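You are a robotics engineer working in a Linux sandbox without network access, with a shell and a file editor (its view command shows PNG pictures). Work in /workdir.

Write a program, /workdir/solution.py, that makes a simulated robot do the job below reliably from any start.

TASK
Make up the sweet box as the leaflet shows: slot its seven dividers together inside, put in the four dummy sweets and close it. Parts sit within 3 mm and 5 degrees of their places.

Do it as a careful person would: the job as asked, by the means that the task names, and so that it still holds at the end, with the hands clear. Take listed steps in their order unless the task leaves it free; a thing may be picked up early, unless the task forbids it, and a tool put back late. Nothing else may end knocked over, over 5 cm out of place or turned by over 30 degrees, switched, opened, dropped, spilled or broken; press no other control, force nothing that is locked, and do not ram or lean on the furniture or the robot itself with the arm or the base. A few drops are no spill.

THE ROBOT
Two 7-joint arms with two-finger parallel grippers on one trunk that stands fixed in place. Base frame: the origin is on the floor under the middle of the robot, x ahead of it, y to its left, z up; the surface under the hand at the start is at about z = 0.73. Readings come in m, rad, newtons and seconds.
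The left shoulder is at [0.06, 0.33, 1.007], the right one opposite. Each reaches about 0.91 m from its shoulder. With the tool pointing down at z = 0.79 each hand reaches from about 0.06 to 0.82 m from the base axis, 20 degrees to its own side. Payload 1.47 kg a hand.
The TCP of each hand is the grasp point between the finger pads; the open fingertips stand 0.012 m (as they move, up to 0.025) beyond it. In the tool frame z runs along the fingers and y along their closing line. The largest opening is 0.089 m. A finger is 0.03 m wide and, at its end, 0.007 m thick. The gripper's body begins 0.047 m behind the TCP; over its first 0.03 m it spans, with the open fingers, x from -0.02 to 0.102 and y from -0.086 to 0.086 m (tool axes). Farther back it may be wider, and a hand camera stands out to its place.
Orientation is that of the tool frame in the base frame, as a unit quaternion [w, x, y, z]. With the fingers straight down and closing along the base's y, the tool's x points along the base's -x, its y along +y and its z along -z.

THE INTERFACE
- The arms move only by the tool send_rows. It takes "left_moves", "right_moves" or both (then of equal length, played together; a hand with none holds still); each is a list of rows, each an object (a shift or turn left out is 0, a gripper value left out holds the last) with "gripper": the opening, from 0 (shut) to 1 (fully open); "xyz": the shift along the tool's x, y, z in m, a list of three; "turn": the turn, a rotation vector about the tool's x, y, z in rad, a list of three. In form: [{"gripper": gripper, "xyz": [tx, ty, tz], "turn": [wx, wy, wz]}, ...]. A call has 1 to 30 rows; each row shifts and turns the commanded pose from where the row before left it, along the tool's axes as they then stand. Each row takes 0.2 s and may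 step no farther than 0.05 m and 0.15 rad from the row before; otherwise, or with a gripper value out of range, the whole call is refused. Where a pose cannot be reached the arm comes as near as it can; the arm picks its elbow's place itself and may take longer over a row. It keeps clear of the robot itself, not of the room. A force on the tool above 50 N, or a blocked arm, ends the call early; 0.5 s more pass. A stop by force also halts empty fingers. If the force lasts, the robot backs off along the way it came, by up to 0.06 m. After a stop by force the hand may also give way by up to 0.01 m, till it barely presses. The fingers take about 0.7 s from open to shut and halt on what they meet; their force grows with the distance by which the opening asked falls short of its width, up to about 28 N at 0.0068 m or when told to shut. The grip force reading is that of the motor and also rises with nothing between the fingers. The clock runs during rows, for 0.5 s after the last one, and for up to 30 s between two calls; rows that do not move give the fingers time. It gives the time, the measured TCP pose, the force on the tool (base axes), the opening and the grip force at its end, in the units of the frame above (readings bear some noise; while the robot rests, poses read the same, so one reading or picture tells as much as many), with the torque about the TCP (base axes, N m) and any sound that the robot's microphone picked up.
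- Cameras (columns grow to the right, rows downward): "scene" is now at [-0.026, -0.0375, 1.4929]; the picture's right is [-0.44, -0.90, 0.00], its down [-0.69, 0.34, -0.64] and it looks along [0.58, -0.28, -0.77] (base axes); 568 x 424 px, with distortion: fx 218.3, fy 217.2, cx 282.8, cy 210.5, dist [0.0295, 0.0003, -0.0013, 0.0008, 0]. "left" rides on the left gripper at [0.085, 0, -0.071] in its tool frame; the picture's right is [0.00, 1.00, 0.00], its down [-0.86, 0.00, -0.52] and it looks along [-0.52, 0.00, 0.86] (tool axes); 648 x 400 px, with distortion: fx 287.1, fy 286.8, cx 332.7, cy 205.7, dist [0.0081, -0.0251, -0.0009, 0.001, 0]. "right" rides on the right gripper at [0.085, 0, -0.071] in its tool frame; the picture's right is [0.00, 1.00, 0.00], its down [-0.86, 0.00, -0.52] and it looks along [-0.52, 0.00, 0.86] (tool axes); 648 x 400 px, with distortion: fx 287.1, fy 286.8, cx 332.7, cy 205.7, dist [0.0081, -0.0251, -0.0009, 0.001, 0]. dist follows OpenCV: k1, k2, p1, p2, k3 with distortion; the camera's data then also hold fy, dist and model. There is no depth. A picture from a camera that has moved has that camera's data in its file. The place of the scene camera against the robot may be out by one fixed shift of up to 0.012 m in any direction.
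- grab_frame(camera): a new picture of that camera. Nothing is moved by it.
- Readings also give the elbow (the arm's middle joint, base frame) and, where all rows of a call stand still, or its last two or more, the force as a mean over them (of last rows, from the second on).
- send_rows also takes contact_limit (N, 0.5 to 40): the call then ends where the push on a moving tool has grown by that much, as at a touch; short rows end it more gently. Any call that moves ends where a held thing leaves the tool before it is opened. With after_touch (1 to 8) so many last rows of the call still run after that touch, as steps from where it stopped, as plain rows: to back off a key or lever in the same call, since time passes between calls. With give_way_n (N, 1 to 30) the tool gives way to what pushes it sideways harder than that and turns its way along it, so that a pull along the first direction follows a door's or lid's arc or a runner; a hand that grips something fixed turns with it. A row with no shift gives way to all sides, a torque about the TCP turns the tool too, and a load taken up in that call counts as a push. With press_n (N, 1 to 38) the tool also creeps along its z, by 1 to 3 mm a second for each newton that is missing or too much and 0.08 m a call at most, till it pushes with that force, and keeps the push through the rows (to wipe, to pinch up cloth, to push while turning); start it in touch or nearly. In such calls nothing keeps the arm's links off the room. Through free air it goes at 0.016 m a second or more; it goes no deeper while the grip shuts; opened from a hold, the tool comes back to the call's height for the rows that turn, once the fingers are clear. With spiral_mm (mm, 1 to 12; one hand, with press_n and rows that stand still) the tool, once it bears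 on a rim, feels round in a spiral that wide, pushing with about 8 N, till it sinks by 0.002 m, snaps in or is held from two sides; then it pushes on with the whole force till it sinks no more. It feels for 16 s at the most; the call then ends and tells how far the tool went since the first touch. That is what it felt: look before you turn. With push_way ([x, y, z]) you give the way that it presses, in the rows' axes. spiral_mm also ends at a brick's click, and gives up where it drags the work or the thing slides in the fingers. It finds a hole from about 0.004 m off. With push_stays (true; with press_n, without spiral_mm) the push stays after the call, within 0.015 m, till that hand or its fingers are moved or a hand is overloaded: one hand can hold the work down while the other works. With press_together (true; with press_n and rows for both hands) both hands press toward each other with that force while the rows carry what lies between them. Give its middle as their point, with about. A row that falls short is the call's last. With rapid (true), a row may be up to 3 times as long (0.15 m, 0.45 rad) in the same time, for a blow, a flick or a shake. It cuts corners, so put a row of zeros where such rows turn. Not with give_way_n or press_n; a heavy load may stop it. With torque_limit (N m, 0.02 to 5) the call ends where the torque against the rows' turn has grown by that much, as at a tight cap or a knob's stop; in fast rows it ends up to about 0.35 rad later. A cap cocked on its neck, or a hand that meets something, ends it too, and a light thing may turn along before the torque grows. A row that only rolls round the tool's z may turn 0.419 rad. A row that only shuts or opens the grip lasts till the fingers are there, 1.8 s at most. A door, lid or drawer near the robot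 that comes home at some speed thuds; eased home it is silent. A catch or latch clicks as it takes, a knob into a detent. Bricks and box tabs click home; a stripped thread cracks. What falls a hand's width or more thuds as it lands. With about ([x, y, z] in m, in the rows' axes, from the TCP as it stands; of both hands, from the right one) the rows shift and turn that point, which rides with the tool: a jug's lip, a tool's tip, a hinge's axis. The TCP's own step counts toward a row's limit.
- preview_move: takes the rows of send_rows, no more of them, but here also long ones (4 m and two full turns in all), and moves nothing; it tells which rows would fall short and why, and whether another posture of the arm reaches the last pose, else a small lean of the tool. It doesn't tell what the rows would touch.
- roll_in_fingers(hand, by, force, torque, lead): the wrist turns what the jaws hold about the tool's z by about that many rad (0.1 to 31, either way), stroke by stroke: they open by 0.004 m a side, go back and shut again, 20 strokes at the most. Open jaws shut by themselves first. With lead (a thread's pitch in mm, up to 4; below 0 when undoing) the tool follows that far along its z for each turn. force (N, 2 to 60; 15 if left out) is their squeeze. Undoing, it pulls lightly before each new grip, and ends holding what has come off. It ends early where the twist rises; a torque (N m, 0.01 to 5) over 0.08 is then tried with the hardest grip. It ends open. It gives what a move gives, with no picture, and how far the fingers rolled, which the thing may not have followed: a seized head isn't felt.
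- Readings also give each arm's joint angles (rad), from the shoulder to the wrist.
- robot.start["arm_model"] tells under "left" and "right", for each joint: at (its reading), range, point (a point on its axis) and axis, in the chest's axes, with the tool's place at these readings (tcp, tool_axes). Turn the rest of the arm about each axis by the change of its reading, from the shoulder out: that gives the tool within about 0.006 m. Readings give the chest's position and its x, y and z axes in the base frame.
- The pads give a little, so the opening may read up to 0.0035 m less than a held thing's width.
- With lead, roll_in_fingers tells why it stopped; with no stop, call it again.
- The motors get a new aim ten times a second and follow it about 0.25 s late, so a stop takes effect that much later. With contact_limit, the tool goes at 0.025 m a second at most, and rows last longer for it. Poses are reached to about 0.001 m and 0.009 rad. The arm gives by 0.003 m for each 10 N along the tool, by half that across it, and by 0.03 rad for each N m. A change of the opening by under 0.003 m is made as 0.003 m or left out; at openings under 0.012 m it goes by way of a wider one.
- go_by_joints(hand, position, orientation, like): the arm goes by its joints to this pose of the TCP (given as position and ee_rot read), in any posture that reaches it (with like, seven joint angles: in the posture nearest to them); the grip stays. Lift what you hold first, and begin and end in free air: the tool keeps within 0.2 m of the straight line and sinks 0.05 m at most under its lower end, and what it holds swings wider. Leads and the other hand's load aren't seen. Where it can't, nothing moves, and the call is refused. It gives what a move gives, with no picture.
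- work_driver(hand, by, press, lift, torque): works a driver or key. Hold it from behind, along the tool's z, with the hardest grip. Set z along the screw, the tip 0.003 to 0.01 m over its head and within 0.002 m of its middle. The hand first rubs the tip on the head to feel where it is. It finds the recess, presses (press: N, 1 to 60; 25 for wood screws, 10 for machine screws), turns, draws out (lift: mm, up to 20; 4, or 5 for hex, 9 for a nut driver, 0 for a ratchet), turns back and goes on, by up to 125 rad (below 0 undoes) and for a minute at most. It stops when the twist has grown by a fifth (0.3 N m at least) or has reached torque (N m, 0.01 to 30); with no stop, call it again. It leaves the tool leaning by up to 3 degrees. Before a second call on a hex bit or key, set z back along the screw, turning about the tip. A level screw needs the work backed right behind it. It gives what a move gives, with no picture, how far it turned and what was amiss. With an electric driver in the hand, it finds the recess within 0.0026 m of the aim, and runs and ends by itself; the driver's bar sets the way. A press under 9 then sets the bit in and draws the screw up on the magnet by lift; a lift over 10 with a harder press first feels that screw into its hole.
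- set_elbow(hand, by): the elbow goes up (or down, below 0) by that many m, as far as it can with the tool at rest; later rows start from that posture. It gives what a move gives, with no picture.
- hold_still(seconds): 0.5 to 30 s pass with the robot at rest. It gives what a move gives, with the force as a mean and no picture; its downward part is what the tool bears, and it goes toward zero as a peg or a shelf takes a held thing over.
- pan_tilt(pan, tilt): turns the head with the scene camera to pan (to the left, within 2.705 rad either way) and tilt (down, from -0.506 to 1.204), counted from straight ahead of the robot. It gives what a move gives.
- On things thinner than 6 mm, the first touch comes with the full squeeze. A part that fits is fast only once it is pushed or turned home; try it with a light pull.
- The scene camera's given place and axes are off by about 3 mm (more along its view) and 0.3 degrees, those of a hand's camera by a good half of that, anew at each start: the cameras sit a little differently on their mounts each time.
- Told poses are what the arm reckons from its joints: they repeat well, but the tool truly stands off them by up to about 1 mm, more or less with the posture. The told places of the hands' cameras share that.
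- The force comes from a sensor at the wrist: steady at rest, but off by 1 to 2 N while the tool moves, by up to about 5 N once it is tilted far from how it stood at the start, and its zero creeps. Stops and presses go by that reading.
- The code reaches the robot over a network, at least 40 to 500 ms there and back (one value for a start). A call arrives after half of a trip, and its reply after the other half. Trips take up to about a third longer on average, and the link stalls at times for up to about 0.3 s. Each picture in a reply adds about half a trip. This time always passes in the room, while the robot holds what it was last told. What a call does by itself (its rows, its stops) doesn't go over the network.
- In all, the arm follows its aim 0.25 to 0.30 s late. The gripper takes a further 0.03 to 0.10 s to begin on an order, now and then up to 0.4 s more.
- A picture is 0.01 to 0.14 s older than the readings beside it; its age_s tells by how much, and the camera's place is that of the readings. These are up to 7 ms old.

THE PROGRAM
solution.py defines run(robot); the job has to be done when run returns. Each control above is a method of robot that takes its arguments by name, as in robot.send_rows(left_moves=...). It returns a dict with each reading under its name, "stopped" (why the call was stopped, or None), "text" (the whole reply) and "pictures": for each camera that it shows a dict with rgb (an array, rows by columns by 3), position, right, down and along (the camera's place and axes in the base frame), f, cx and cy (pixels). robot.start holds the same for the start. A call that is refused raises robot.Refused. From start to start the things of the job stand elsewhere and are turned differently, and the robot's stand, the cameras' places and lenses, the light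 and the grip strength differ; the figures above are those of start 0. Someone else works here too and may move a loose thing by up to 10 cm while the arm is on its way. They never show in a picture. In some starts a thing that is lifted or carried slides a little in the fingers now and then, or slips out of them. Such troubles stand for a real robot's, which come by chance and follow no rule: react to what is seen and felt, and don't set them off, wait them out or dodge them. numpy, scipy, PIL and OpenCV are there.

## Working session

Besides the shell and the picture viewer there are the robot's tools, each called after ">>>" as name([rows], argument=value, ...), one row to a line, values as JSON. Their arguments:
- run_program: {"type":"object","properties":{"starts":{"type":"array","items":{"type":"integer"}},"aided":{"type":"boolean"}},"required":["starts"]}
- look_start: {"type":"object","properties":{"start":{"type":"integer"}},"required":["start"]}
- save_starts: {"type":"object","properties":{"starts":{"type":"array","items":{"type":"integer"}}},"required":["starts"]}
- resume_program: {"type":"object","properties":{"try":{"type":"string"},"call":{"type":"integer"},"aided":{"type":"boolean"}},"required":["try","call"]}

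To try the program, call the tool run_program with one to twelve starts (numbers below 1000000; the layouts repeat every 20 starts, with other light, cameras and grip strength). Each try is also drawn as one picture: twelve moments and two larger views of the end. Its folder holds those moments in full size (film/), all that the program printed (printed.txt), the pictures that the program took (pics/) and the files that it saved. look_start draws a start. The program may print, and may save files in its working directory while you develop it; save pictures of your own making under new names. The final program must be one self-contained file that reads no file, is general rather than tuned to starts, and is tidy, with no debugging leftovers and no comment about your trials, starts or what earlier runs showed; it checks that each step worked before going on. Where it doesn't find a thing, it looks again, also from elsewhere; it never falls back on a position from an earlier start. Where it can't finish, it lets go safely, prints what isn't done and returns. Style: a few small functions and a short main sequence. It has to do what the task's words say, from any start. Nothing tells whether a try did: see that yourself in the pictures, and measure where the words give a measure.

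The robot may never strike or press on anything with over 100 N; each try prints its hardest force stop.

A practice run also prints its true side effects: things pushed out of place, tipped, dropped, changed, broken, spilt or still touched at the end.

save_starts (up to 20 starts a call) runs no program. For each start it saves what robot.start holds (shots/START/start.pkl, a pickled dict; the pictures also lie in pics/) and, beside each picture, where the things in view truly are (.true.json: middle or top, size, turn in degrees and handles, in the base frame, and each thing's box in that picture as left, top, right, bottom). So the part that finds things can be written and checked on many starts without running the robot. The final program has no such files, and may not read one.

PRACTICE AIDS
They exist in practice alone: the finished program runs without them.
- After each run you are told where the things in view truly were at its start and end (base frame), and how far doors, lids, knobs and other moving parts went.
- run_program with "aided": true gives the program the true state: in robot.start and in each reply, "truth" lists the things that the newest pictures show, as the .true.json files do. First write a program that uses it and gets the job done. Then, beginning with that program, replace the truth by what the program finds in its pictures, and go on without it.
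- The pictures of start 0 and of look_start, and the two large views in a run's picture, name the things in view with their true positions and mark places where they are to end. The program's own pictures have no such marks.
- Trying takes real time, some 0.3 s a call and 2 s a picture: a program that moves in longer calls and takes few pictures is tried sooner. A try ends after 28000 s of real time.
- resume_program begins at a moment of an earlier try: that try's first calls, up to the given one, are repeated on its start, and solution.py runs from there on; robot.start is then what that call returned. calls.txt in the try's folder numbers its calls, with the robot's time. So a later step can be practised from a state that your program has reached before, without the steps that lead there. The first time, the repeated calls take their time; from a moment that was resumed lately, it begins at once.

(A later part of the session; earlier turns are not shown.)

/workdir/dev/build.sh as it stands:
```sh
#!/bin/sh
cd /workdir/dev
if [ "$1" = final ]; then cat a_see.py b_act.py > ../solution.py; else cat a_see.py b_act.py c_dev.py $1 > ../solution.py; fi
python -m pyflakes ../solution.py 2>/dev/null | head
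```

>>> run_program(starts=[42,44,9,18,50,51,52,53], aided=true)

```text
start 42: the program ran to its end; ended at 573 s after 449 calls; force stops 0; side effects: none; picture: runs/045_start42/film.png
truly, at the start (base frame, m): long divider middle [0.328, 0.08, 0.751], turned -90.0 degrees; long divider middle [0.436, 0.08, 0.751], turned -90.0 degrees; long divider middle [0.508, 0.08, 0.751], turned -90.0 degrees; short divider middle [0.292, 0.08, 0.751], turned -90.0 degrees; short divider middle [0.364, 0.08, 0.751], turned -90.0 degrees; short divider middle [0.4, 0.08, 0.751], turned -90.0 degrees; short divider middle [0.472, 0.08, 0.751], turned -90.0 degrees; green dummy sweet middle [0.535, -0.341, 0.753], turned 69.0 degrees; blue dummy sweet middle [0.506, -0.276, 0.753], turned 46.0 degrees; green dummy sweet middle [0.5, -0.185, 0.753], turned 90.0 degrees; blue dummy sweet middle [0.512, -0.11, 0.753], turned 124.0 degrees; window lid middle [0.373, -0.43, 0.758], turned -177.0 degrees; sweet box leaflet middle [0.692, -0.156, 0.863], turned -97.0 degrees; divider board middle [0.4, -0.155, 0.739], turned -90.0 degrees; sweet box middle [0.365, -0.155, 0.755], turned -90.0 degrees
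truly, at the end (base frame, m): long divider middle [0.33, -0.154, 0.754], turned -90.0 degrees; long divider middle [0.364, -0.154, 0.754], turned -90.0 degrees; long divider middle [0.398, -0.154, 0.754], turned -90.0 degrees; short divider middle [0.364, -0.103, 0.754], turned -180.0 degrees; short divider middle [0.364, -0.205, 0.754], turned -180.0 degrees; short divider middle [0.364, -0.137, 0.754], turned -180.0 degrees; short divider middle [0.364, -0.171, 0.754], turned -180.0 degrees; green dummy sweet middle [0.346, -0.12, 0.756], turned 117.0 degrees; blue dummy sweet middle [0.346, -0.188, 0.756], turned 95.0 degrees; green dummy sweet middle [0.38, -0.189, 0.756], turned 126.0 degrees; blue dummy sweet middle [0.379, -0.121, 0.756], turned 153.0 degrees; window lid middle [0.363, -0.154, 0.773], turned -90.0 degrees; sweet box middle [0.363, -0.154, 0.755], turned -90.0 degrees; divider board middle [0.399, -0.155, 0.739], turned -90.0 degrees

start 44: the program ran to its end; ended at 582 s after 501 calls; force stops 0; side effects: none; picture: runs/045_start44/film.png
truly, at the start (base frame, m): long divider middle [0.328, 0.18, 0.751], turned -90.0 degrees; long divider middle [0.436, 0.18, 0.751], turned -90.0 degrees; long divider middle [0.508, 0.18, 0.751], turned -90.0 degrees; short divider middle [0.292, 0.18, 0.751], turned -90.0 degrees; short divider middle [0.364, 0.18, 0.751], turned -90.0 degrees; short divider middle [0.4, 0.18, 0.751], turned -90.0 degrees; short divider middle [0.472, 0.18, 0.751], turned -90.0 degrees; green dummy sweet middle [0.538, 0.003, 0.753], turned -80.0 degrees; blue dummy sweet middle [0.488, -0.233, 0.753], turned -45.0 degrees; green dummy sweet middle [0.501, -0.05, 0.753], turned -108.0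 degrees; blue dummy sweet middle [0.509, -0.129, 0.753], turned -79.0 degrees; window lid middle [0.329, -0.265, 0.758], turned 178.0 degrees; sweet box leaflet middle [0.69, -0.174, 0.863], turned -85.0 degrees; divider board middle [0.4, -0.055, 0.739], turned -90.0 degrees; sweet box middle [0.365, -0.055, 0.755], turned -90.0 degrees
truly, at the end (base frame, m): long divider middle [0.33, -0.056, 0.754], turned -90.0 degrees; long divider middle [0.365, -0.056, 0.754], turned -90.0 degrees; long divider middle [0.399, -0.056, 0.754], turned -90.0 degrees; short divider middle [0.365, -0.108, 0.754], turned -180.0 degrees; short divider middle [0.365, -0.074, 0.754], turned -180.0 degrees; short divider middle [0.364, -0.039, 0.754], turned -180.0 degrees; short divider middle [0.364, -0.005, 0.754], turned -180.0 degrees; green dummy sweet middle [0.347, -0.024, 0.756], turned -64.0 degrees; blue dummy sweet middle [0.38, -0.022, 0.756], turned -9.0 degrees; green dummy sweet middle [0.382, -0.09, 0.756], turned -86.0 degrees; blue dummy sweet middle [0.348, -0.092, 0.756], turned -81.0 degrees; window lid middle [0.364, -0.057, 0.773], turned 90.0 degrees
148 mishap insert stopped in row 8 (left hand): the held thing left the tool; the comman

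start 9: the program ran to its end; ended at 547 s after 428 calls; force stops 0; side effects: none; picture: runs/045_start9/film.png
truly, at the start (base frame, m): long divider middle [0.478, 0.18, 0.751], turned -90.0 degrees; long divider middle [0.586, 0.18, 0.751], turned -90.0 degrees; long divider middle [0.658, 0.18, 0.751], turned -90.0 degrees; short divider middle [0.442, 0.18, 0.751], turned -90.0 degrees; short divider middle [0.514, 0.18, 0.751], turned -90.0 degrees; short divider middle [0.55, 0.18, 0.751], turned -90.0 degrees; short divider middle [0.622, 0.18, 0.751], turned -90.0 degrees; green dummy sweet middle [0.65, 0.035, 0.753], turned 90.0 degrees; blue dummy sweet middle [0.637, -0.21, 0.753], turned -37.0 degrees; green dummy sweet middle [0.634, -0.151, 0.753], turned -134.0 degrees; blue dummy sweet middle [0.65, -0.025, 0.753], turned 90.0 degrees; window lid middle [0.484, -0.308, 0.758], turned 143.0 degrees; sweet box middle [0.515, -0.055, 0.755], turned -90.0 degrees; divider board middle [0.55, -0.055, 0.739], turned -90.0 degrees; sweet box leaflet middle [0.822, -0.087, 0.863], turned -87.0 degrees
truly, at the end (base frame, m): long divider middle [0.481, -0.057, 0.754], turned -90.0 degrees; long divider middle [0.515, -0.056, 0.754], turned -90.0 degrees; long divider middle [0.549, -0.056, 0.754], turned -90.0 degrees; short divider middle [0.515, -0.005, 0.754], turned -180.0 degrees; short divider middle [0.515, -0.107, 0.754], turned -180.0 degrees; short divider middle [0.515, -0.039, 0.754], turned -180.0 degrees; short divider middle [0.515, -0.073, 0.754], turned -180.0 degrees; green dummy sweet middle [0.498, -0.021, 0.756], turned 61.0 degrees; blue dummy sweet middle [0.531, -0.022, 0.756], turned 8.0 degrees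; green dummy sweet middle [0.532, -0.089, 0.756], turned -99.0 degrees; blue dummy sweet middle [0.498, -0.089, 0.756], turned 63.0 degrees; window lid middle [0.515, -0.055, 0.773], turned 90.0 degrees

start 18: the program ran to its end; ended at 672 s after 524 calls; force stops 0; side effects: none; picture: runs/045_start18/film.png
truly, at the start (base frame, m): long divider middle [0.378, 0.03, 0.751], turned -90.0 degrees; long divider middle [0.486, 0.03, 0.751], turned -90.0 degrees; long divider middle [0.558, 0.03, 0.751], turned -90.0 degrees; short divider middle [0.342, 0.03, 0.751], turned -90.0 degrees; short divider middle [0.414, 0.03, 0.751], turned -90.0 degrees; short divider middle [0.45, 0.03, 0.751], turned -90.0 degrees; short divider middle [0.522, 0.03, 0.751], turned -90.0 degrees; green dummy sweet middle [0.574, -0.093, 0.753], turned 125.0 degrees; blue dummy sweet middle [0.552, -0.396, 0.753], turned -172.0 degrees; green dummy sweet middle [0.577, -0.243, 0.753], turned -121.0 degrees; blue dummy sweet middle [0.567, -0.322, 0.753], turned 129.0 degrees; window lid middle [0.428, -0.497, 0.758], turned 93.0 degrees; sweet box middle [0.415, -0.205, 0.755], turned -90.0 degrees; divider board middle [0.45, -0.205, 0.739], turned -90.0 degrees; sweet box leaflet middle [0.752, -0.195, 0.863], turned -93.0 degrees
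truly, at the end (base frame, m): long divider middle [0.449, -0.204, 0.754], turned -90.0 degrees; long divider middle [0.381, -0.204, 0.754], turned -90.0 degrees; long divider middle [0.415, -0.204, 0.754], turned -90.0 degrees; short divider middle [0.415, -0.153, 0.754], turned 0.0 degrees; short divider middle [0.415, -0.255, 0.754], turned 0.0 degrees; short divider middle [0.415, -0.187, 0.754], turned 0.0 degrees; short divider middle [0.415, -0.221, 0.754], turned 0.0 degrees; green dummy sweet middle [0.431, -0.237, 0.756], turned 153.0 degrees; blue dummy sweet middle [0.397, -0.237, 0.756], turned -116.0 degrees; green dummy sweet middle [0.397, -0.169, 0.756], turned -79.0 degrees; blue dummy sweet middle [0.432, -0.169, 0.756], turned 168.0 degrees; window lid middle [0.415, -0.203, 0.773], turned 90.0 degrees; sweet box middle [0.415, -0.204, 0.755], turned -90.0 degrees; divider board middle [0.45, -0.205, 0.739], turned -90.0 degrees
40 mishap pick_up stopped in row 2 (right hand): the held thing left the tool; the comma
384 mishap insert stopped in row 4 (right hand): the held thing left the tool; the comma

start 50: the program ran to its end; ended at 656 s after 480 calls; force stops 0; side effects: none; picture: runs/045_start50/film.png
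truly, at the start (base frame, m): long divider middle [0.328, 0.13, 0.751], turned -90.0 degrees; long divider middle [0.436, 0.13, 0.751], turned -90.0 degrees; long divider middle [0.508, 0.13, 0.751], turned -90.0 degrees; short divider middle [0.292, 0.13, 0.751], turned -90.0 degrees; short divider middle [0.364, 0.13, 0.751], turned -90.0 degrees; short divider middle [0.4, 0.13, 0.751], turned -90.0 degrees; short divider middle [0.472, 0.13, 0.751], turned -90.0 degrees; green dummy sweet middle [0.654, 0.127, 0.744], turned -178.0 degrees; blue dummy sweet middle [0.525, -0.218, 0.753], turned 85.0 degrees; green dummy sweet middle [0.525, -0.063, 0.753], turned -112.0 degrees; blue dummy sweet middle [0.538, -0.01, 0.753], turned 116.0 degrees; window lid middle [0.326, -0.379, 0.758], turned 79.0 degrees; sweet box middle [0.365, -0.105, 0.755], turned -90.0 degrees; divider board middle [0.4, -0.105, 0.739], turned -90.0 degrees; sweet box leaflet middle [0.7, -0.168, 0.863], turned -99.0 degrees
truly, at the end (base frame, m): long divider middle [0.332, -0.105, 0.754], turned -90.0 degrees; long divider middle [0.366, -0.105, 0.754], turned -90.0 degrees; long divider middle [0.4, -0.106, 0.754], turned -90.0 degrees; short divider middle [0.366, -0.055, 0.754], turned 180.0 degrees; short divider middle [0.366, -0.157, 0.754], turned 180.0 degrees; short divider middle [0.366, -0.089, 0.754], turned 180.0 degrees; short divider middle [0.366, -0.123, 0.754], turned 180.0 degrees; green dummy sweet middle [0.349, -0.072, 0.756], turned 163.0 degrees; blue dummy sweet middle [0.382, -0.072, 0.756], turned 122.0 degrees; green dummy sweet middle [0.382, -0.139, 0.756], turned -97.0 degrees; blue dummy sweet middle [0.348, -0.14, 0.756], turned 133.0 degrees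; window lid middle [0.366, -0.106, 0.773], turned 89.0 degrees; sweet box middle [0.365, -0.106, 0.755], turned -90.0 degrees; divider board middle [0.4, -0.105, 0.739], turned -90.0 degrees
316 mishap take the fingers shut on nothing

start 51: the program ran to its end; ended at 549 s after 435 calls; force stops 0; side effects: none; picture: runs/045_start51/film.png
truly, at the start (base frame, m): long divider middle [0.378, 0.18, 0.751], turned -90.0 degrees; long divider middle [0.486, 0.18, 0.751], turned -90.0 degrees; long divider middle [0.558, 0.18, 0.751], turned -90.0 degrees; short divider middle [0.342, 0.18, 0.751], turned -90.0 degrees; short divider middle [0.414, 0.18, 0.751], turned -90.0 degrees; short divider middle [0.45, 0.18, 0.751], turned -90.0 degrees; short divider middle [0.522, 0.18, 0.751], turned -90.0 degrees; green dummy sweet middle [0.588, -0.173, 0.753], turned -24.0 degrees; blue dummy sweet middle [0.55, -0.098, 0.753], turned 62.0 degrees; green dummy sweet middle [0.536, -0.233, 0.753], turned -136.0 degrees; blue dummy sweet middle [0.533, -0.014, 0.753], turned 71.0 degrees; window lid middle [0.419, -0.38, 0.758], turned 149.0 degrees; sweet box middle [0.415, -0.055, 0.755], turned -90.0 degrees; divider board middle [0.45, -0.055, 0.739], turned -90.0 degrees; sweet box leaflet middle [0.76, -0.098, 0.863], turned -95.0 degrees
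truly, at the end (base frame, m): long divider middle [0.381, -0.054, 0.754], turned -90.0 degrees; long divider middle [0.415, -0.054, 0.754], turned -90.0 degrees; long divider middle [0.449, -0.054, 0.754], turned -90.0 degrees; short divider middle [0.415, -0.004, 0.754], turned 180.0 degrees; short divider middle [0.415, -0.106, 0.754], turned 180.0 degrees; short divider middle [0.415, -0.038, 0.754], turned 180.0 degrees; short divider middle [0.415, -0.072, 0.754], turned 180.0 degrees; green dummy sweet middle [0.432, -0.09, 0.756], turned 16.0 degrees; blue dummy sweet middle [0.397, -0.089, 0.756], turned 87.0 degrees; green dummy sweet middle [0.398, -0.02, 0.756], turned -90.0 degrees; blue dummy sweet middle [0.431, -0.021, 0.756], turned 87.0 degrees; window lid middle [0.415, -0.055, 0.773], turned 90.0 degrees

start 52: the program ran to its end; ended at 522 s after 453 calls; force stops 0; side effects: none; picture: runs/045_start52/film.png
truly, at the start (base frame, m): long divider middle [0.328, 0.13, 0.751], turned -90.0 degrees; long divider middle [0.436, 0.13, 0.751], turned -90.0 degrees; long divider middle [0.508, 0.13, 0.751], turned -90.0 degrees; short divider middle [0.292, 0.13, 0.751], turned -90.0 degrees; short divider middle [0.364, 0.13, 0.751], turned -90.0 degrees; short divider middle [0.4, 0.13, 0.751], turned -90.0 degrees; short divider middle [0.472, 0.13, 0.751], turned -90.0 degrees; green dummy sweet middle [0.621, 0.132, 0.744], turned -139.0 degrees; blue dummy sweet middle [0.5, -0.017, 0.753], turned 128.0 degrees; green dummy sweet middle [0.486, -0.077, 0.753], turned -45.0 degrees; blue dummy sweet middle [0.498, -0.29, 0.753], turned 26.0 degrees; window lid middle [0.325, -0.343, 0.758], turned -18.0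 degrees; sweet box middle [0.365, -0.105, 0.755], turned -90.0 degrees; divider board middle [0.4, -0.105, 0.739], turned -90.0 degrees; sweet box leaflet middle [0.687, -0.143, 0.863], turned -86.0 degrees
truly, at the end (base frame, m): long divider middle [0.331, -0.106, 0.754], turned -90.0 degrees; long divider middle [0.365, -0.107, 0.754], turned -90.0 degrees; long divider middle [0.399, -0.107, 0.754], turned -90.0 degrees; short divider middle [0.366, -0.055, 0.754], turned 180.0 degrees; short divider middle [0.365, -0.157, 0.754], turned 180.0 degrees; short divider middle [0.366, -0.089, 0.754], turned 180.0 degrees; short divider middle [0.365, -0.123, 0.754], turned 180.0 degrees; green dummy sweet middle [0.347, -0.072, 0.756], turned -134.0 degrees; blue dummy sweet middle [0.348, -0.14, 0.756], turned 116.0 degrees; green dummy sweet middle [0.382, -0.14, 0.756], turned -27.0 degrees; blue dummy sweet middle [0.382, -0.073, 0.756], turned 76.0 degrees; window lid middle [0.365, -0.105, 0.773], turned -90.0 degrees; sweet box middle [0.365, -0.106, 0.755], turned -90.0 degrees; divider board middle [0.4, -0.105, 0.739], turned -90.0 degrees

start 53: the program ran to its end; ended at 533 s after 451 calls; force stops 0; side effects: none; picture: runs/045_start53/film.png
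truly, at the start (base frame, m): long divider middle [0.428, 0.13, 0.751], turned -90.0 degrees; long divider middle [0.536, 0.13, 0.751], turned -90.0 degrees; long divider middle [0.608, 0.13, 0.751], turned -90.0 degrees; short divider middle [0.392, 0.13, 0.751], turned -90.0 degrees; short divider middle [0.464, 0.13, 0.751], turned -90.0 degrees; short divider middle [0.5, 0.13, 0.751], turned -90.0 degrees; short divider middle [0.572, 0.13, 0.751], turned -90.0 degrees; green dummy sweet middle [0.669, 0.121, 0.744], turned 98.0 degrees; blue dummy sweet middle [0.607, -0.176, 0.753], turned 3.0 degrees; green dummy sweet middle [0.633, -0.221, 0.753], turned 117.0 degrees; blue dummy sweet middle [0.602, -0.122, 0.753], turned -15.0 degrees; window lid middle [0.501, -0.362, 0.758], turned 149.0 degrees; sweet box middle [0.465, -0.105, 0.755], turned -90.0 degrees; divider board middle [0.5, -0.105, 0.739], turned -90.0 degrees; sweet box leaflet middle [0.802, -0.162, 0.863], turned -83.0 degrees
truly, at the end (base frame, m): long divider middle [0.431, -0.105, 0.754], turned -90.0 degrees; long divider middle [0.465, -0.105, 0.754], turned -90.0 degrees; long divider middle [0.499, -0.105, 0.754], turned -90.0 degrees; short divider middle [0.465, -0.054, 0.754], turned -180.0 degrees; short divider middle [0.465, -0.156, 0.754], turned -180.0 degrees; short divider middle [0.465, -0.088, 0.754], turned -180.0 degrees; short divider middle [0.465, -0.122, 0.754], turned -180.0 degrees; green dummy sweet middle [0.447, -0.071, 0.756], turned 64.0 degrees; blue dummy sweet middle [0.481, -0.071, 0.756], turned 44.0 degrees; green dummy sweet middle [0.481, -0.139, 0.756], turned 155.0 degrees; blue dummy sweet middle [0.448, -0.139, 0.756], turned 10.0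 degrees; window lid middle [0.464, -0.105, 0.773], turned 90.0 degrees; sweet box middle [0.465, -0.105, 0.755], turned -90.0 degrees
```

```bash
cd /workdir/dev; python summ.py 045
```

```text
045_start18  | L:R {40   ! STOP stopped in row 2 (right hand): the held thing left the too} <40 pick_up stopped in row 2 (right hand): the held thing left t> | L:R 1 p-0 | L:R 1 p-0 | L:R -0 p-0 | S:R 7 p-0 | S:R 13 8 p0 | S:R 8 p-0 | S:R 8 p-0 | B:R 3(0.8,-0.6) | B:R {384   ! STOP stopped in row 4 (right hand): the held thing left the to} <384 insert stopped in row 4 (right hand): the held thing left th> | B:(-0.,0.)R 4(-0.4,-0.7) | G:R 3(1.,-0.2) | G:R 4(0.8,-0.7) | L:R -1(0.4,0.2) END calls 524 cpu 40.822364148
045_start42  | L:L -1 p-1 | L:L -1 p-0 | L:L -1 p-0 | S:L 8 p-0 | S:L 8 p-0 | S:L 9 p-0 | S:L 8 p-0 | B:R 5(0.7,1.7) C(0.4,-0.2) | B:R 6(0.8,0.8) | G:R 5(0.5,0.8) | G:R 5(0.1,-0.5) | L:R -1(0.1,0.4) END calls 449 cpu 28.363555674
045_start44  | L:L 26 -2 p-0 | L:L 0 p-0 | L:L -2 p-1 | S:L {148   ! STOP stopped in row 8 (left hand): the held thing left the too} <148 insert stopped in row 8 (left hand): the held thing left the> | S:L 8 p0 | S:L 8 p-0 | S:L 8 p0 | S:RH 7 p-1 | B:L 6(0.2,1.2) | B:R 4(0.9,-0.4) | G:R 4(-0.2,-0.2) | G:R 5(0.9,1.5) | L:R -1(0.,1.4) END calls 501 cpu 32.739360323
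045_start50  | L:L -0 p-0 | L:L 0 p-0 | L:L -1 p-1 | S:L 7 p-0 | S:L 8 p-0 | S:L 8 p-0 | S:L 6 p-1 | B:R 6(0.1,-0.) | B:R <316 take the fingers shut on nothing> | B:(0.,0.)R 5(0.2,-2.4) C(-0.1,0.3) | G:R 4(0.6,-0.4) | G:L 5(-0.1,0.4) | L:R -1(-0.6,-0.4) END calls 480 cpu 40.013219191
045_start51  | L:L -1 p-0 | L:L -1 p-0 | L:L -1 p-1 | S:L 8 p-0 | S:L 7 p-1 | S:L 8 p-1 | S:L 8 p-1 | B:R 4(0.7,0.2) | B:R 4(0.2,-0.4) | G:R 4(-0.2,1.) | G:R 4(0.3,-0.4) | L:R -1(-0.1,0.2) END calls 435 cpu 26.646560641
045_start52  | L:L -0 p-1 | L:L -0 p-1 | L:L -1 p-1 | S:L 9 p-0 | S:L 8 p-0 | S:L 8 p-0 | S:L 8 p-0 | B:L 5(0.1,0.5) | B:R 5(-0.,0.4) | G:R 5(-0.3,0.) | G:R 8(1.3,-0.) | L:R -1(0.9,0.3) END calls 453 cpu 29.205607621
045_start53  | L:L 0 p-1 | L:L 1 p-0 | L:L 0 p-0 | S:L 8 p-0 | S:L 8 p0 | S:L 6 p-1 | S:L 8 p0 | B:R 5(0.,-0.9) | B:R 6(-0.2,-0.3) | G:R 4(0.4,0.1) | G:L 5(0.7,-0.3) | L:R -1(0.1,0.8) END calls 451 cpu 30.305463343
045_start9  | L:L -0 p-0 | L:L -0 p-0 | L:L -0 p-0 | S:L 8 p-0 | S:L 7 p-0 | S:L 6 p-0 | S:L 7 p-1 | B:L 6(-0.1,-1.1) | B:R 5(0.1,0.5) | G:R 5(0.3,-2.6) C(-0.,-0.9) | G:L 4(-0.5,-0.6) | L:R -0(0.5,0.1) END calls 428 cpu 25.447870892
```

```bash
cd /workdir/dev; ./build.sh final; cp ../solution.py v3_final.py; tail -12 ../solution.py; grep -c "" ../solution.py
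```

```text
        return False


def run(robot):
    job = Job(robot)
    if job.persist(job.get_ready):
        for kind, at in STEPS:
            if not job.persist(job.put_in, kind, at):
                break
    job.persist(job.free_hands)
    for kind, _ in STEPS[len(job.done):]:
        print(f"Not in its place: a {kind.name}")
1090
```

>>> run_program(starts=[1000,1001,1002,1003,1004,1005,1006,1007,1008,1009,1010,1011])

```text
start 1000: the program ran to its end; ended at 641 s after 476 calls; force stops 0; side effects: none; picture: runs/046_start1000/film.png
truly, at the start (base frame, m): long divider middle [0.378, 0.03, 0.751], turned -90.0 degrees; long divider middle [0.486, 0.03, 0.751], turned -90.0 degrees; long divider middle [0.558, 0.03, 0.751], turned -90.0 degrees; short divider middle [0.342, 0.03, 0.751], turned -90.0 degrees; short divider middle [0.414, 0.03, 0.751], turned -90.0 degrees; short divider middle [0.45, 0.03, 0.751], turned -90.0 degrees; short divider middle [0.522, 0.03, 0.751], turned -90.0 degrees; green dummy sweet middle [0.622, 0.105, 0.744], turned -23.0 degrees; blue dummy sweet middle [0.545, -0.385, 0.753], turned 116.0 degrees; green dummy sweet middle [0.533, -0.21, 0.753], turned -133.0 degrees; blue dummy sweet middle [0.558, -0.296, 0.753], turned 71.0 degrees; window lid middle [0.39, -0.497, 0.758], turned -59.0 degrees; sweet box middle [0.415, -0.205, 0.755], turned -90.0 degrees; divider board middle [0.45, -0.205, 0.739], turned -90.0 degrees; sweet box leaflet middle [0.732, -0.217, 0.863], turned -84.0 degrees
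truly, at the end (base frame, m): long divider middle [0.381, -0.205, 0.754], turned -90.0 degrees; long divider middle [0.415, -0.205, 0.754], turned -90.0 degrees; long divider middle [0.449, -0.204, 0.754], turned -90.0 degrees; short divider middle [0.415, -0.153, 0.754], turned 0.0 degrees; short divider middle [0.415, -0.255, 0.754], turned 0.0 degrees; short divider middle [0.415, -0.187, 0.754], turned 0.0 degrees; short divider middle [0.415, -0.221, 0.754], turned 0.0 degrees; green dummy sweet middle [0.397, -0.17, 0.756], turned -62.0 degrees; blue dummy sweet middle [0.397, -0.237, 0.756], turned 172.0 degrees; green dummy sweet middle [0.431, -0.237, 0.756], turned -94.0 degrees; blue dummy sweet middle [0.431, -0.17, 0.756], turned 125.0 degrees; window lid middle [0.415, -0.204, 0.773], turned -90.0 degrees; sweet box middle [0.415, -0.204, 0.755], turned -90.0 degrees; divider board middle [0.45, -0.205, 0.739], turned -90.0 degrees

start 1001: the program ran to its end; ended at 513 s after 420 calls; force stops 0; side effects: none; picture: runs/046_start1001/film.png
truly, at the start (base frame, m): long divider middle [0.378, 0.13, 0.751], turned -90.0 degrees; long divider middle [0.486, 0.13, 0.751], turned -90.0 degrees; long divider middle [0.558, 0.13, 0.751], turned -90.0 degrees; short divider middle [0.342, 0.13, 0.751], turned -90.0 degrees; short divider middle [0.414, 0.13, 0.751], turned -90.0 degrees; short divider middle [0.45, 0.13, 0.751], turned -90.0 degrees; short divider middle [0.522, 0.13, 0.751], turned -90.0 degrees; green dummy sweet middle [0.56, -0.286, 0.753], turned 13.0 degrees; blue dummy sweet middle [0.537, -0.046, 0.753], turned 13.0 degrees; green dummy sweet middle [0.555, -0.179, 0.753], turned 78.0 degrees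; blue dummy sweet middle [0.588, -0.015, 0.753], turned -34.0 degrees; window lid middle [0.368, -0.359, 0.758], turned -99.0 degrees; sweet box middle [0.415, -0.105, 0.755], turned -90.0 degrees; divider board middle [0.45, -0.105, 0.739], turned -90.0 degrees; sweet box leaflet middle [0.73, -0.068, 0.863], turned -93.0 degrees
truly, at the end (base frame, m): long divider middle [0.382, -0.105, 0.754], turned -89.0 degrees; long divider middle [0.416, -0.104, 0.754], turned -89.0 degrees; long divider middle [0.45, -0.104, 0.754], turned -89.0 degrees; short divider middle [0.415, -0.054, 0.754], turned -179.0 degrees; short divider middle [0.417, -0.156, 0.754], turned -179.0 degrees; short divider middle [0.416, -0.088, 0.754], turned -179.0 degrees; short divider middle [0.416, -0.122, 0.754], turned -179.0 degrees; green dummy sweet middle [0.432, -0.139, 0.756], turned 62.0 degrees; blue dummy sweet middle [0.399, -0.138, 0.756], turned 33.0 degrees; green dummy sweet middle [0.398, -0.071, 0.756], turned 117.0 degrees; blue dummy sweet middle [0.432, -0.072, 0.756], turned -8.0 degrees; window lid middle [0.416, -0.105, 0.773], turned -89.0 degrees; sweet box middle [0.416, -0.105, 0.755], turned -89.0 degrees

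start 1002: the program ran to its end; ended at 578 s after 430 calls; force stops 0; side effects: none; picture: runs/046_start1002/film.png
truly, at the start (base frame, m): long divider middle [0.328, 0.08, 0.751], turned -90.0 degrees; long divider middle [0.436, 0.08, 0.751], turned -90.0 degrees; long divider middle [0.508, 0.08, 0.751], turned -90.0 degrees; short divider middle [0.292, 0.08, 0.751], turned -90.0 degrees; short divider middle [0.364, 0.08, 0.751], turned -90.0 degrees; short divider middle [0.4, 0.08, 0.751], turned -90.0 degrees; short divider middle [0.472, 0.08, 0.751], turned -90.0 degrees; green dummy sweet middle [0.535, -0.341, 0.753], turned 69.0 degrees; blue dummy sweet middle [0.506, -0.276, 0.753], turned 46.0 degrees; green dummy sweet middle [0.5, -0.185, 0.753], turned 90.0 degrees; blue dummy sweet middle [0.512, -0.11, 0.753], turned 124.0 degrees; window lid middle [0.373, -0.43, 0.758], turned -177.0 degrees; sweet box middle [0.365, -0.155, 0.755], turned -90.0 degrees; divider board middle [0.4, -0.155, 0.739], turned -90.0 degrees; sweet box leaflet middle [0.692, -0.156, 0.863], turned -97.0 degrees
truly, at the end (base frame, m): long divider middle [0.332, -0.156, 0.754], turned -90.0 degrees; long divider middle [0.366, -0.156, 0.754], turned -90.0 degrees; long divider middle [0.4, -0.155, 0.754], turned -90.0 degrees; short divider middle [0.366, -0.104, 0.754], turned -180.0 degrees; short divider middle [0.367, -0.206, 0.754], turned -180.0 degrees; short divider middle [0.366, -0.138, 0.754], turned -179.0 degrees; short divider middle [0.366, -0.172, 0.754], turned -180.0 degrees; green dummy sweet middle [0.349, -0.122, 0.756], turned 117.0 degrees; blue dummy sweet middle [0.349, -0.19, 0.756], turned 90.0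 degrees; green dummy sweet middle [0.383, -0.189, 0.756], turned 133.0 degrees; blue dummy sweet middle [0.382, -0.122, 0.756], turned 155.0 degrees; window lid middle [0.365, -0.155, 0.773], turned -89.0 degrees; sweet box middle [0.366, -0.156, 0.755], turned -90.0 degrees; divider board middle [0.4, -0.155, 0.739], turned -90.0 degrees

start 1003: the program ran to its end; ended at 539 s after 444 calls; force stops 0; side effects: none; picture: runs/046_start1003/film.png
truly, at the start (base frame, m): long divider middle [0.378, 0.23, 0.751], turned -90.0 degrees; long divider middle [0.486, 0.23, 0.751], turned -90.0 degrees; long divider middle [0.558, 0.23, 0.751], turned -90.0 degrees; short divider middle [0.342, 0.23, 0.751], turned -90.0 degrees; short divider middle [0.414, 0.23, 0.751], turned -90.0 degrees; short divider middle [0.45, 0.23, 0.751], turned -90.0 degrees; short divider middle [0.522, 0.23, 0.751], turned -90.0 degrees; green dummy sweet middle [0.537, 0.0, 0.753], turned -179.0 degrees; blue dummy sweet middle [0.582, 0.03, 0.753], turned 157.0 degrees; green dummy sweet middle [0.538, -0.175, 0.753], turned 64.0 degrees; blue dummy sweet middle [0.695, 0.275, 0.744], turned -37.0 degrees; window lid middle [0.48, -0.303, 0.758], turned -8.0 degrees; sweet box middle [0.415, -0.005, 0.755], turned -90.0 degrees; divider board middle [0.45, -0.005, 0.739], turned -90.0 degrees; sweet box leaflet middle [0.732, -0.003, 0.863], turned -93.0 degrees
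truly, at the end (base frame, m): long divider middle [0.38, -0.004, 0.754], turned -90.0 degrees; long divider middle [0.414, -0.004, 0.754], turned -90.0 degrees; long divider middle [0.448, -0.004, 0.754], turned -90.0 degrees; short divider middle [0.414, 0.046, 0.754], turned -180.0 degrees; short divider middle [0.414, -0.056, 0.754], turned 180.0 degrees; short divider middle [0.414, 0.012, 0.754], turned -180.0 degrees; short divider middle [0.414, -0.022, 0.754], turned 180.0 degrees; green dummy sweet middle [0.431, -0.038, 0.756], turned 155.0 degrees; blue dummy sweet middle [0.397, -0.039, 0.756], turned 133.0 degrees; green dummy sweet middle [0.397, 0.03, 0.756], turned 93.0 degrees; blue dummy sweet middle [0.43, 0.029, 0.756], turned -130.0 degrees; window lid middle [0.414, -0.004, 0.773], turned -90.0 degrees

start 1004: the program ran to its end; ended at 690 s after 426 calls; force stops 0; side effects: none; picture: runs/046_start1004/film.png
truly, at the start (base frame, m): long divider middle [0.328, 0.18, 0.751], turned -90.0 degrees; long divider middle [0.436, 0.18, 0.751], turned -90.0 degrees; long divider middle [0.508, 0.18, 0.751], turned -90.0 degrees; short divider middle [0.292, 0.18, 0.751], turned -90.0 degrees; short divider middle [0.364, 0.18, 0.751], turned -90.0 degrees; short divider middle [0.4, 0.18, 0.751], turned -90.0 degrees; short divider middle [0.472, 0.18, 0.751], turned -90.0 degrees; green dummy sweet middle [0.538, 0.003, 0.753], turned -80.0 degrees; blue dummy sweet middle [0.488, -0.233, 0.753], turned -45.0 degrees; green dummy sweet middle [0.501, -0.05, 0.753], turned -108.0 degrees; blue dummy sweet middle [0.509, -0.129, 0.753], turned -79.0 degrees; window lid middle [0.329, -0.265, 0.758], turned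 178.0 degrees; sweet box middle [0.365, -0.055, 0.755], turned -90.0 degrees; divider board middle [0.4, -0.055, 0.739], turned -90.0 degrees; sweet box leaflet middle [0.69, -0.174, 0.863], turned -85.0 degrees
truly, at the end (base frame, m): long divider middle [0.329, -0.057, 0.754], turned -90.0 degrees; long divider middle [0.363, -0.056, 0.754], turned -90.0 degrees; long divider middle [0.397, -0.056, 0.754], turned -90.0 degrees; short divider middle [0.363, -0.006, 0.754], turned -180.0 degrees; short divider middle [0.363, -0.108, 0.754], turned -180.0 degrees; short divider middle [0.363, -0.04, 0.754], turned -180.0 degrees; short divider middle [0.363, -0.074, 0.754], turned -180.0 degrees; green dummy sweet middle [0.379, -0.091, 0.756], turned -63.0 degrees; blue dummy sweet middle [0.379, -0.022, 0.756], turned -8.0 degrees; green dummy sweet middle [0.345, -0.023, 0.756], turned -89.0 degrees; blue dummy sweet middle [0.346, -0.091, 0.756], turned -80.0 degrees; window lid middle [0.362, -0.057, 0.773], turned 90.0 degrees

start 1005: the program ran to its end; ended at 595 s after 408 calls; force stops 0; side effects: none; picture: runs/046_start1005/film.png
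truly, at the start (base frame, m): long divider middle [0.328, 0.08, 0.751], turned -90.0 degrees; long divider middle [0.436, 0.08, 0.751], turned -90.0 degrees; long divider middle [0.508, 0.08, 0.751], turned -90.0 degrees; short divider middle [0.292, 0.08, 0.751], turned -90.0 degrees; short divider middle [0.364, 0.08, 0.751], turned -90.0 degrees; short divider middle [0.4, 0.08, 0.751], turned -90.0 degrees; short divider middle [0.472, 0.08, 0.751], turned -90.0 degrees; green dummy sweet middle [0.5, -0.065, 0.753], turned 90.0 degrees; blue dummy sweet middle [0.488, -0.229, 0.753], turned -180.0 degrees; green dummy sweet middle [0.534, -0.169, 0.753], turned 13.0 degrees; blue dummy sweet middle [0.5, -0.125, 0.753], turned 90.0 degrees; window lid middle [0.385, -0.388, 0.758], turned -105.0 degrees; sweet box middle [0.365, -0.155, 0.755], turned -90.0 degrees; divider board middle [0.4, -0.155, 0.739], turned -90.0 degrees; sweet box leaflet middle [0.7, -0.09, 0.863], turned -86.0 degrees
truly, at the end (base frame, m): long divider middle [0.332, -0.155, 0.754], turned -90.0 degrees; long divider middle [0.366, -0.155, 0.754], turned -90.0 degrees; long divider middle [0.4, -0.155, 0.754], turned -90.0 degrees; short divider middle [0.366, -0.105, 0.754], turned -180.0 degrees; short divider middle [0.366, -0.206, 0.754], turned -180.0 degrees; short divider middle [0.366, -0.138, 0.754], turned -180.0 degrees; short divider middle [0.366, -0.172, 0.754], turned -180.0 degrees; green dummy sweet middle [0.348, -0.121, 0.756], turned 117.0 degrees; blue dummy sweet middle [0.348, -0.189, 0.756], turned -140.0 degrees; green dummy sweet middle [0.382, -0.189, 0.756], turned 44.0 degrees; blue dummy sweet middle [0.382, -0.122, 0.756], turned 118.0 degrees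; window lid middle [0.366, -0.155, 0.773], turned -90.0 degrees; sweet box middle [0.366, -0.156, 0.755], turned -90.0 degrees; divider board middle [0.4, -0.155, 0.739], turned -90.0 degrees

start 1006: the program ran to its end; ended at 572 s after 424 calls; force stops 0; side effects: none; picture: runs/046_start1006/film.png
truly, at the start (base frame, m): long divider middle [0.428, 0.13, 0.751], turned -90.0 degrees; long divider middle [0.536, 0.13, 0.751], turned -90.0 degrees; long divider middle [0.608, 0.13, 0.751], turned -90.0 degrees; short divider middle [0.392, 0.13, 0.751], turned -90.0 degrees; short divider middle [0.464, 0.13, 0.751], turned -90.0 degrees; short divider middle [0.5, 0.13, 0.751], turned -90.0 degrees; short divider middle [0.572, 0.13, 0.751], turned -90.0 degrees; green dummy sweet middle [0.6, -0.015, 0.753], turned 90.0 degrees; blue dummy sweet middle [0.625, -0.251, 0.753], turned -118.0 degrees; green dummy sweet middle [0.6, -0.135, 0.753], turned 90.0 degrees; blue dummy sweet middle [0.631, -0.092, 0.753], turned 164.0 degrees; window lid middle [0.43, -0.361, 0.758], turned 21.0 degrees; sweet box middle [0.465, -0.105, 0.755], turned -90.0 degrees; divider board middle [0.5, -0.105, 0.739], turned -90.0 degrees; sweet box leaflet middle [0.762, -0.037, 0.863], turned -91.0 degrees
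truly, at the end (base frame, m): long divider middle [0.431, -0.106, 0.754], turned -90.0 degrees; long divider middle [0.465, -0.105, 0.754], turned -90.0 degrees; long divider middle [0.499, -0.105, 0.754], turned -90.0 degrees; short divider middle [0.464, -0.055, 0.754], turned -180.0 degrees; short divider middle [0.465, -0.157, 0.754], turned -180.0 degrees; short divider middle [0.464, -0.089, 0.754], turned -180.0 degrees; short divider middle [0.465, -0.123, 0.754], turned -180.0 degrees; green dummy sweet middle [0.448, -0.073, 0.756], turned 116.0 degrees; blue dummy sweet middle [0.481, -0.072, 0.756], turned -64.0 degrees; green dummy sweet middle [0.481, -0.14, 0.756], turned 118.0 degrees; blue dummy sweet middle [0.447, -0.139, 0.756], turned -167.0 degrees; window lid middle [0.464, -0.106, 0.773], turned 90.0 degrees; sweet box middle [0.464, -0.106, 0.755], turned -90.0 degrees

start 1007: the program ran to its end; ended at 652 s after 496 calls; force stops 0; side effects: none; picture: runs/046_start1007/film.png
truly, at the start (base frame, m): long divider middle [0.428, 0.08, 0.751], turned -90.0 degrees; long divider middle [0.536, 0.08, 0.751], turned -90.0 degrees; long divider middle [0.608, 0.08, 0.751], turned -90.0 degrees; short divider middle [0.392, 0.08, 0.751], turned -90.0 degrees; short divider middle [0.464, 0.08, 0.751], turned -90.0 degrees; short divider middle [0.5, 0.08, 0.751], turned -90.0 degrees; short divider middle [0.572, 0.08, 0.751], turned -90.0 degrees; green dummy sweet middle [0.625, -0.043, 0.753], turned -107.0 degrees; blue dummy sweet middle [0.609, -0.351, 0.753], turned -94.0 degrees; green dummy sweet middle [0.695, 0.109, 0.744], turned -105.0 degrees; blue dummy sweet middle [0.634, -0.096, 0.753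], turned -85.0 degrees; window lid middle [0.507, -0.47, 0.758], turned 10.0 degrees; sweet box middle [0.465, -0.155, 0.755], turned -90.0 degrees; divider board middle [0.5, -0.155, 0.739], turned -90.0 degrees; sweet box leaflet middle [0.807, -0.184, 0.863], turned -92.0 degrees
truly, at the end (base frame, m): long divider middle [0.431, -0.157, 0.754], turned -89.0 degrees; long divider middle [0.465, -0.156, 0.754], turned -89.0 degrees; long divider middle [0.499, -0.156, 0.754], turned -89.0 degrees; short divider middle [0.465, -0.105, 0.754], turned -180.0 degrees; short divider middle [0.466, -0.207, 0.754], turned -179.0 degrees; short divider middle [0.465, -0.139, 0.754], turned -179.0 degrees; short divider middle [0.465, -0.173, 0.754], turned -179.0 degrees; green dummy sweet middle [0.481, -0.189, 0.756], turned -79.0 degrees; blue dummy sweet middle [0.448, -0.19, 0.756], turned -36.0 degrees; green dummy sweet middle [0.446, -0.123, 0.756], turned 65.0 degrees; blue dummy sweet middle [0.482, -0.121, 0.756], turned -80.0 degrees; window lid middle [0.465, -0.156, 0.773], turned 91.0 degrees; sweet box middle [0.465, -0.156, 0.755], turned -89.0 degrees; divider board middle [0.5, -0.155, 0.739], turned -90.0 degrees

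start 1008: the program ran to its end; ended at 602 s after 469 calls; force stops 0; side effects: none; picture: runs/046_start1008/film.png
truly, at the start (base frame, m): long divider middle [0.328, 0.03, 0.751], turned -90.0 degrees; long divider middle [0.436, 0.03, 0.751], turned -90.0 degrees; long divider middle [0.508, 0.03, 0.751], turned -90.0 degrees; short divider middle [0.292, 0.03, 0.751], turned -90.0 degrees; short divider middle [0.364, 0.03, 0.751], turned -90.0 degrees; short divider middle [0.4, 0.03, 0.751], turned -90.0 degrees; short divider middle [0.472, 0.03, 0.751], turned -90.0 degrees; green dummy sweet middle [0.597, 0.107, 0.744], turned 135.0 degrees; blue dummy sweet middle [0.501, -0.433, 0.753], turned 53.0 degrees; green dummy sweet middle [0.522, -0.258, 0.753], turned -36.0 degrees; blue dummy sweet middle [0.516, -0.314, 0.753], turned 11.0 degrees; window lid middle [0.325, -0.517, 0.758], turned 93.0 degrees; sweet box middle [0.365, -0.205, 0.755], turned -90.0 degrees; divider board middle [0.4, -0.205, 0.739], turned -90.0 degrees; sweet box leaflet middle [0.704, -0.28, 0.863], turned -78.0 degrees
truly, at the end (base frame, m): long divider middle [0.332, -0.205, 0.754], turned -90.0 degrees; long divider middle [0.366, -0.205, 0.754], turned -90.0 degrees; long divider middle [0.4, -0.205, 0.754], turned -90.0 degrees; short divider middle [0.366, -0.154, 0.754], turned 0.0 degrees; short divider middle [0.366, -0.256, 0.754], turned 0.0 degrees; short divider middle [0.366, -0.188, 0.754], turned 0.0 degrees; short divider middle [0.366, -0.221, 0.754], turned 0.0 degrees; green dummy sweet middle [0.348, -0.171, 0.756], turned -159.0 degrees; blue dummy sweet middle [0.381, -0.17, 0.756], turned 121.0 degrees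; green dummy sweet middle [0.382, -0.238, 0.756], turned 12.0 degrees; blue dummy sweet middle [0.349, -0.238, 0.756], turned 63.0 degrees; window lid middle [0.365, -0.205, 0.773], turned 90.0 degrees; sweet box middle [0.366, -0.205, 0.755], turned -90.0 degrees; divider board middle [0.399, -0.205, 0.739], turned -90.0 degrees; sweet box leaflet middle [0.704, -0.28, 0.863], turned -78.0 degrees

start 1009: the program ran to its end; ended at 700 s after 495 calls; force stops 0; side effects: none; picture: runs/046_start1009/film.png
truly, at the start (base frame, m): long divider middle [0.478, 0.18, 0.751], turned -90.0 degrees; long divider middle [0.586, 0.18, 0.751], turned -90.0 degrees; long divider middle [0.658, 0.18, 0.751], turned -90.0 degrees; short divider middle [0.442, 0.18, 0.751], turned -90.0 degrees; short divider middle [0.514, 0.18, 0.751], turned -90.0 degrees; short divider middle [0.55, 0.18, 0.751], turned -90.0 degrees; short divider middle [0.622, 0.18, 0.751], turned -90.0 degrees; green dummy sweet middle [0.65, 0.035, 0.753], turned 90.0 degrees; blue dummy sweet middle [0.637, -0.21, 0.753], turned -37.0 degrees; green dummy sweet middle [0.634, -0.151, 0.753], turned -134.0 degrees; blue dummy sweet middle [0.65, -0.025, 0.753], turned 90.0 degrees; window lid middle [0.484, -0.308, 0.758], turned 143.0 degrees; sweet box middle [0.515, -0.055, 0.755], turned -90.0 degrees; divider board middle [0.55, -0.055, 0.739], turned -90.0 degrees
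truly, at the end (base frame, m): long divider middle [0.482, -0.056, 0.754], turned -90.0 degrees; long divider middle [0.516, -0.056, 0.754], turned -90.0 degrees; long divider middle [0.55, -0.056, 0.754], turned -90.0 degrees; short divider middle [0.515, -0.005, 0.754], turned -180.0 degrees; short divider middle [0.516, -0.107, 0.754], turned -179.0 degrees; short divider middle [0.516, -0.039, 0.754], turned -180.0 degrees; short divider middle [0.516, -0.073, 0.754], turned -179.0 degrees; green dummy sweet middle [0.498, -0.022, 0.756], turned 63.0 degrees; blue dummy sweet middle [0.531, -0.022, 0.756], turned 61.0 degrees; green dummy sweet middle [0.532, -0.088, 0.756], turned -99.0 degrees; blue dummy sweet middle [0.499, -0.09, 0.756], turned 132.0 degrees; window lid middle [0.516, -0.056, 0.773], turned 90.0 degrees

start 1010: the program ran to its end; ended at 874 s after 627 calls; force stops 0; side effects: none; picture: runs/046_start1010/film.png
truly, at the start (base frame, m): long divider middle [0.328, 0.13, 0.751], turned -90.0 degrees; long divider middle [0.436, 0.13, 0.751], turned -90.0 degrees; long divider middle [0.508, 0.13, 0.751], turned -90.0 degrees; short divider middle [0.292, 0.13, 0.751], turned -90.0 degrees; short divider middle [0.364, 0.13, 0.751], turned -90.0 degrees; short divider middle [0.4, 0.13, 0.751], turned -90.0 degrees; short divider middle [0.472, 0.13, 0.751], turned -90.0 degrees; green dummy sweet middle [0.654, 0.127, 0.744], turned -178.0 degrees; blue dummy sweet middle [0.525, -0.218, 0.753], turned 85.0 degrees; green dummy sweet middle [0.525, -0.063, 0.753], turned -112.0 degrees; blue dummy sweet middle [0.538, -0.01, 0.753], turned 116.0 degrees; window lid middle [0.326, -0.379, 0.758], turned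 79.0 degrees; sweet box middle [0.365, -0.105, 0.755], turned -90.0 degrees; divider board middle [0.4, -0.105, 0.739], turned -90.0 degrees; sweet box leaflet middle [0.7, -0.168, 0.863], turned -99.0 degrees
truly, at the end (base frame, m): long divider middle [0.331, -0.105, 0.754], turned -90.0 degrees; long divider middle [0.365, -0.105, 0.754], turned -90.0 degrees; long divider middle [0.399, -0.105, 0.754], turned -90.0 degrees; short divider middle [0.365, -0.156, 0.754], turned -180.0 degrees; short divider middle [0.365, -0.088, 0.754], turned -180.0 degrees; short divider middle [0.365, -0.055, 0.754], turned -180.0 degrees; short divider middle [0.365, -0.123, 0.754], turned -180.0 degrees; green dummy sweet middle [0.347, -0.073, 0.756], turned 155.0 degrees; blue dummy sweet middle [0.381, -0.071, 0.756], turned 133.0 degrees; green dummy sweet middle [0.381, -0.139, 0.756], turned -82.0 degrees; blue dummy sweet middle [0.348, -0.14, 0.756], turned 99.0 degrees; window lid middle [0.365, -0.105, 0.773], turned 90.0 degrees; sweet box middle [0.365, -0.105, 0.755], turned -90.0 degrees; divider board middle [0.4, -0.105, 0.739], turned -90.0 degrees

start 1011: the program ran to its end; ended at 708 s after 435 calls; force stops 0; side effects: none; picture: runs/046_start1011/film.png
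truly, at the start (base frame, m): long divider middle [0.378, 0.18, 0.751], turned -90.0 degrees; long divider middle [0.486, 0.18, 0.751], turned -90.0 degrees; long divider middle [0.558, 0.18, 0.751], turned -90.0 degrees; short divider middle [0.342, 0.18, 0.751], turned -90.0 degrees; short divider middle [0.414, 0.18, 0.751], turned -90.0 degrees; short divider middle [0.45, 0.18, 0.751], turned -90.0 degrees; short divider middle [0.522, 0.18, 0.751], turned -90.0 degrees; green dummy sweet middle [0.588, -0.173, 0.753], turned -24.0 degrees; blue dummy sweet middle [0.55, -0.098, 0.753], turned 62.0 degrees; green dummy sweet middle [0.536, -0.233, 0.753], turned -136.0 degrees; blue dummy sweet middle [0.533, -0.014, 0.753], turned 71.0 degrees; window lid middle [0.419, -0.38, 0.758], turned 149.0 degrees; sweet box middle [0.415, -0.055, 0.755], turned -90.0 degrees; divider board middle [0.45, -0.055, 0.739], turned -90.0 degrees; sweet box leaflet middle [0.76, -0.098, 0.863], turned -95.0 degrees
truly, at the end (base frame, m): long divider middle [0.38, -0.057, 0.754], turned -90.0 degrees; long divider middle [0.414, -0.056, 0.754], turned -90.0 degrees; long divider middle [0.448, -0.056, 0.754], turned -90.0 degrees; short divider middle [0.414, -0.005, 0.754], turned -180.0 degrees; short divider middle [0.414, -0.107, 0.754], turned -180.0 degrees; short divider middle [0.414, -0.039, 0.754], turned -180.0 degrees; short divider middle [0.414, -0.073, 0.754], turned -180.0 degrees; green dummy sweet middle [0.431, -0.09, 0.756], turned 14.0 degrees; blue dummy sweet middle [0.431, -0.022, 0.756], turned 81.0 degrees; green dummy sweet middle [0.397, -0.022, 0.756], turned -100.0 degrees; blue dummy sweet middle [0.396, -0.089, 0.756], turned 84.0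 degrees; window lid middle [0.414, -0.056, 0.773], turned 90.0 degrees
```

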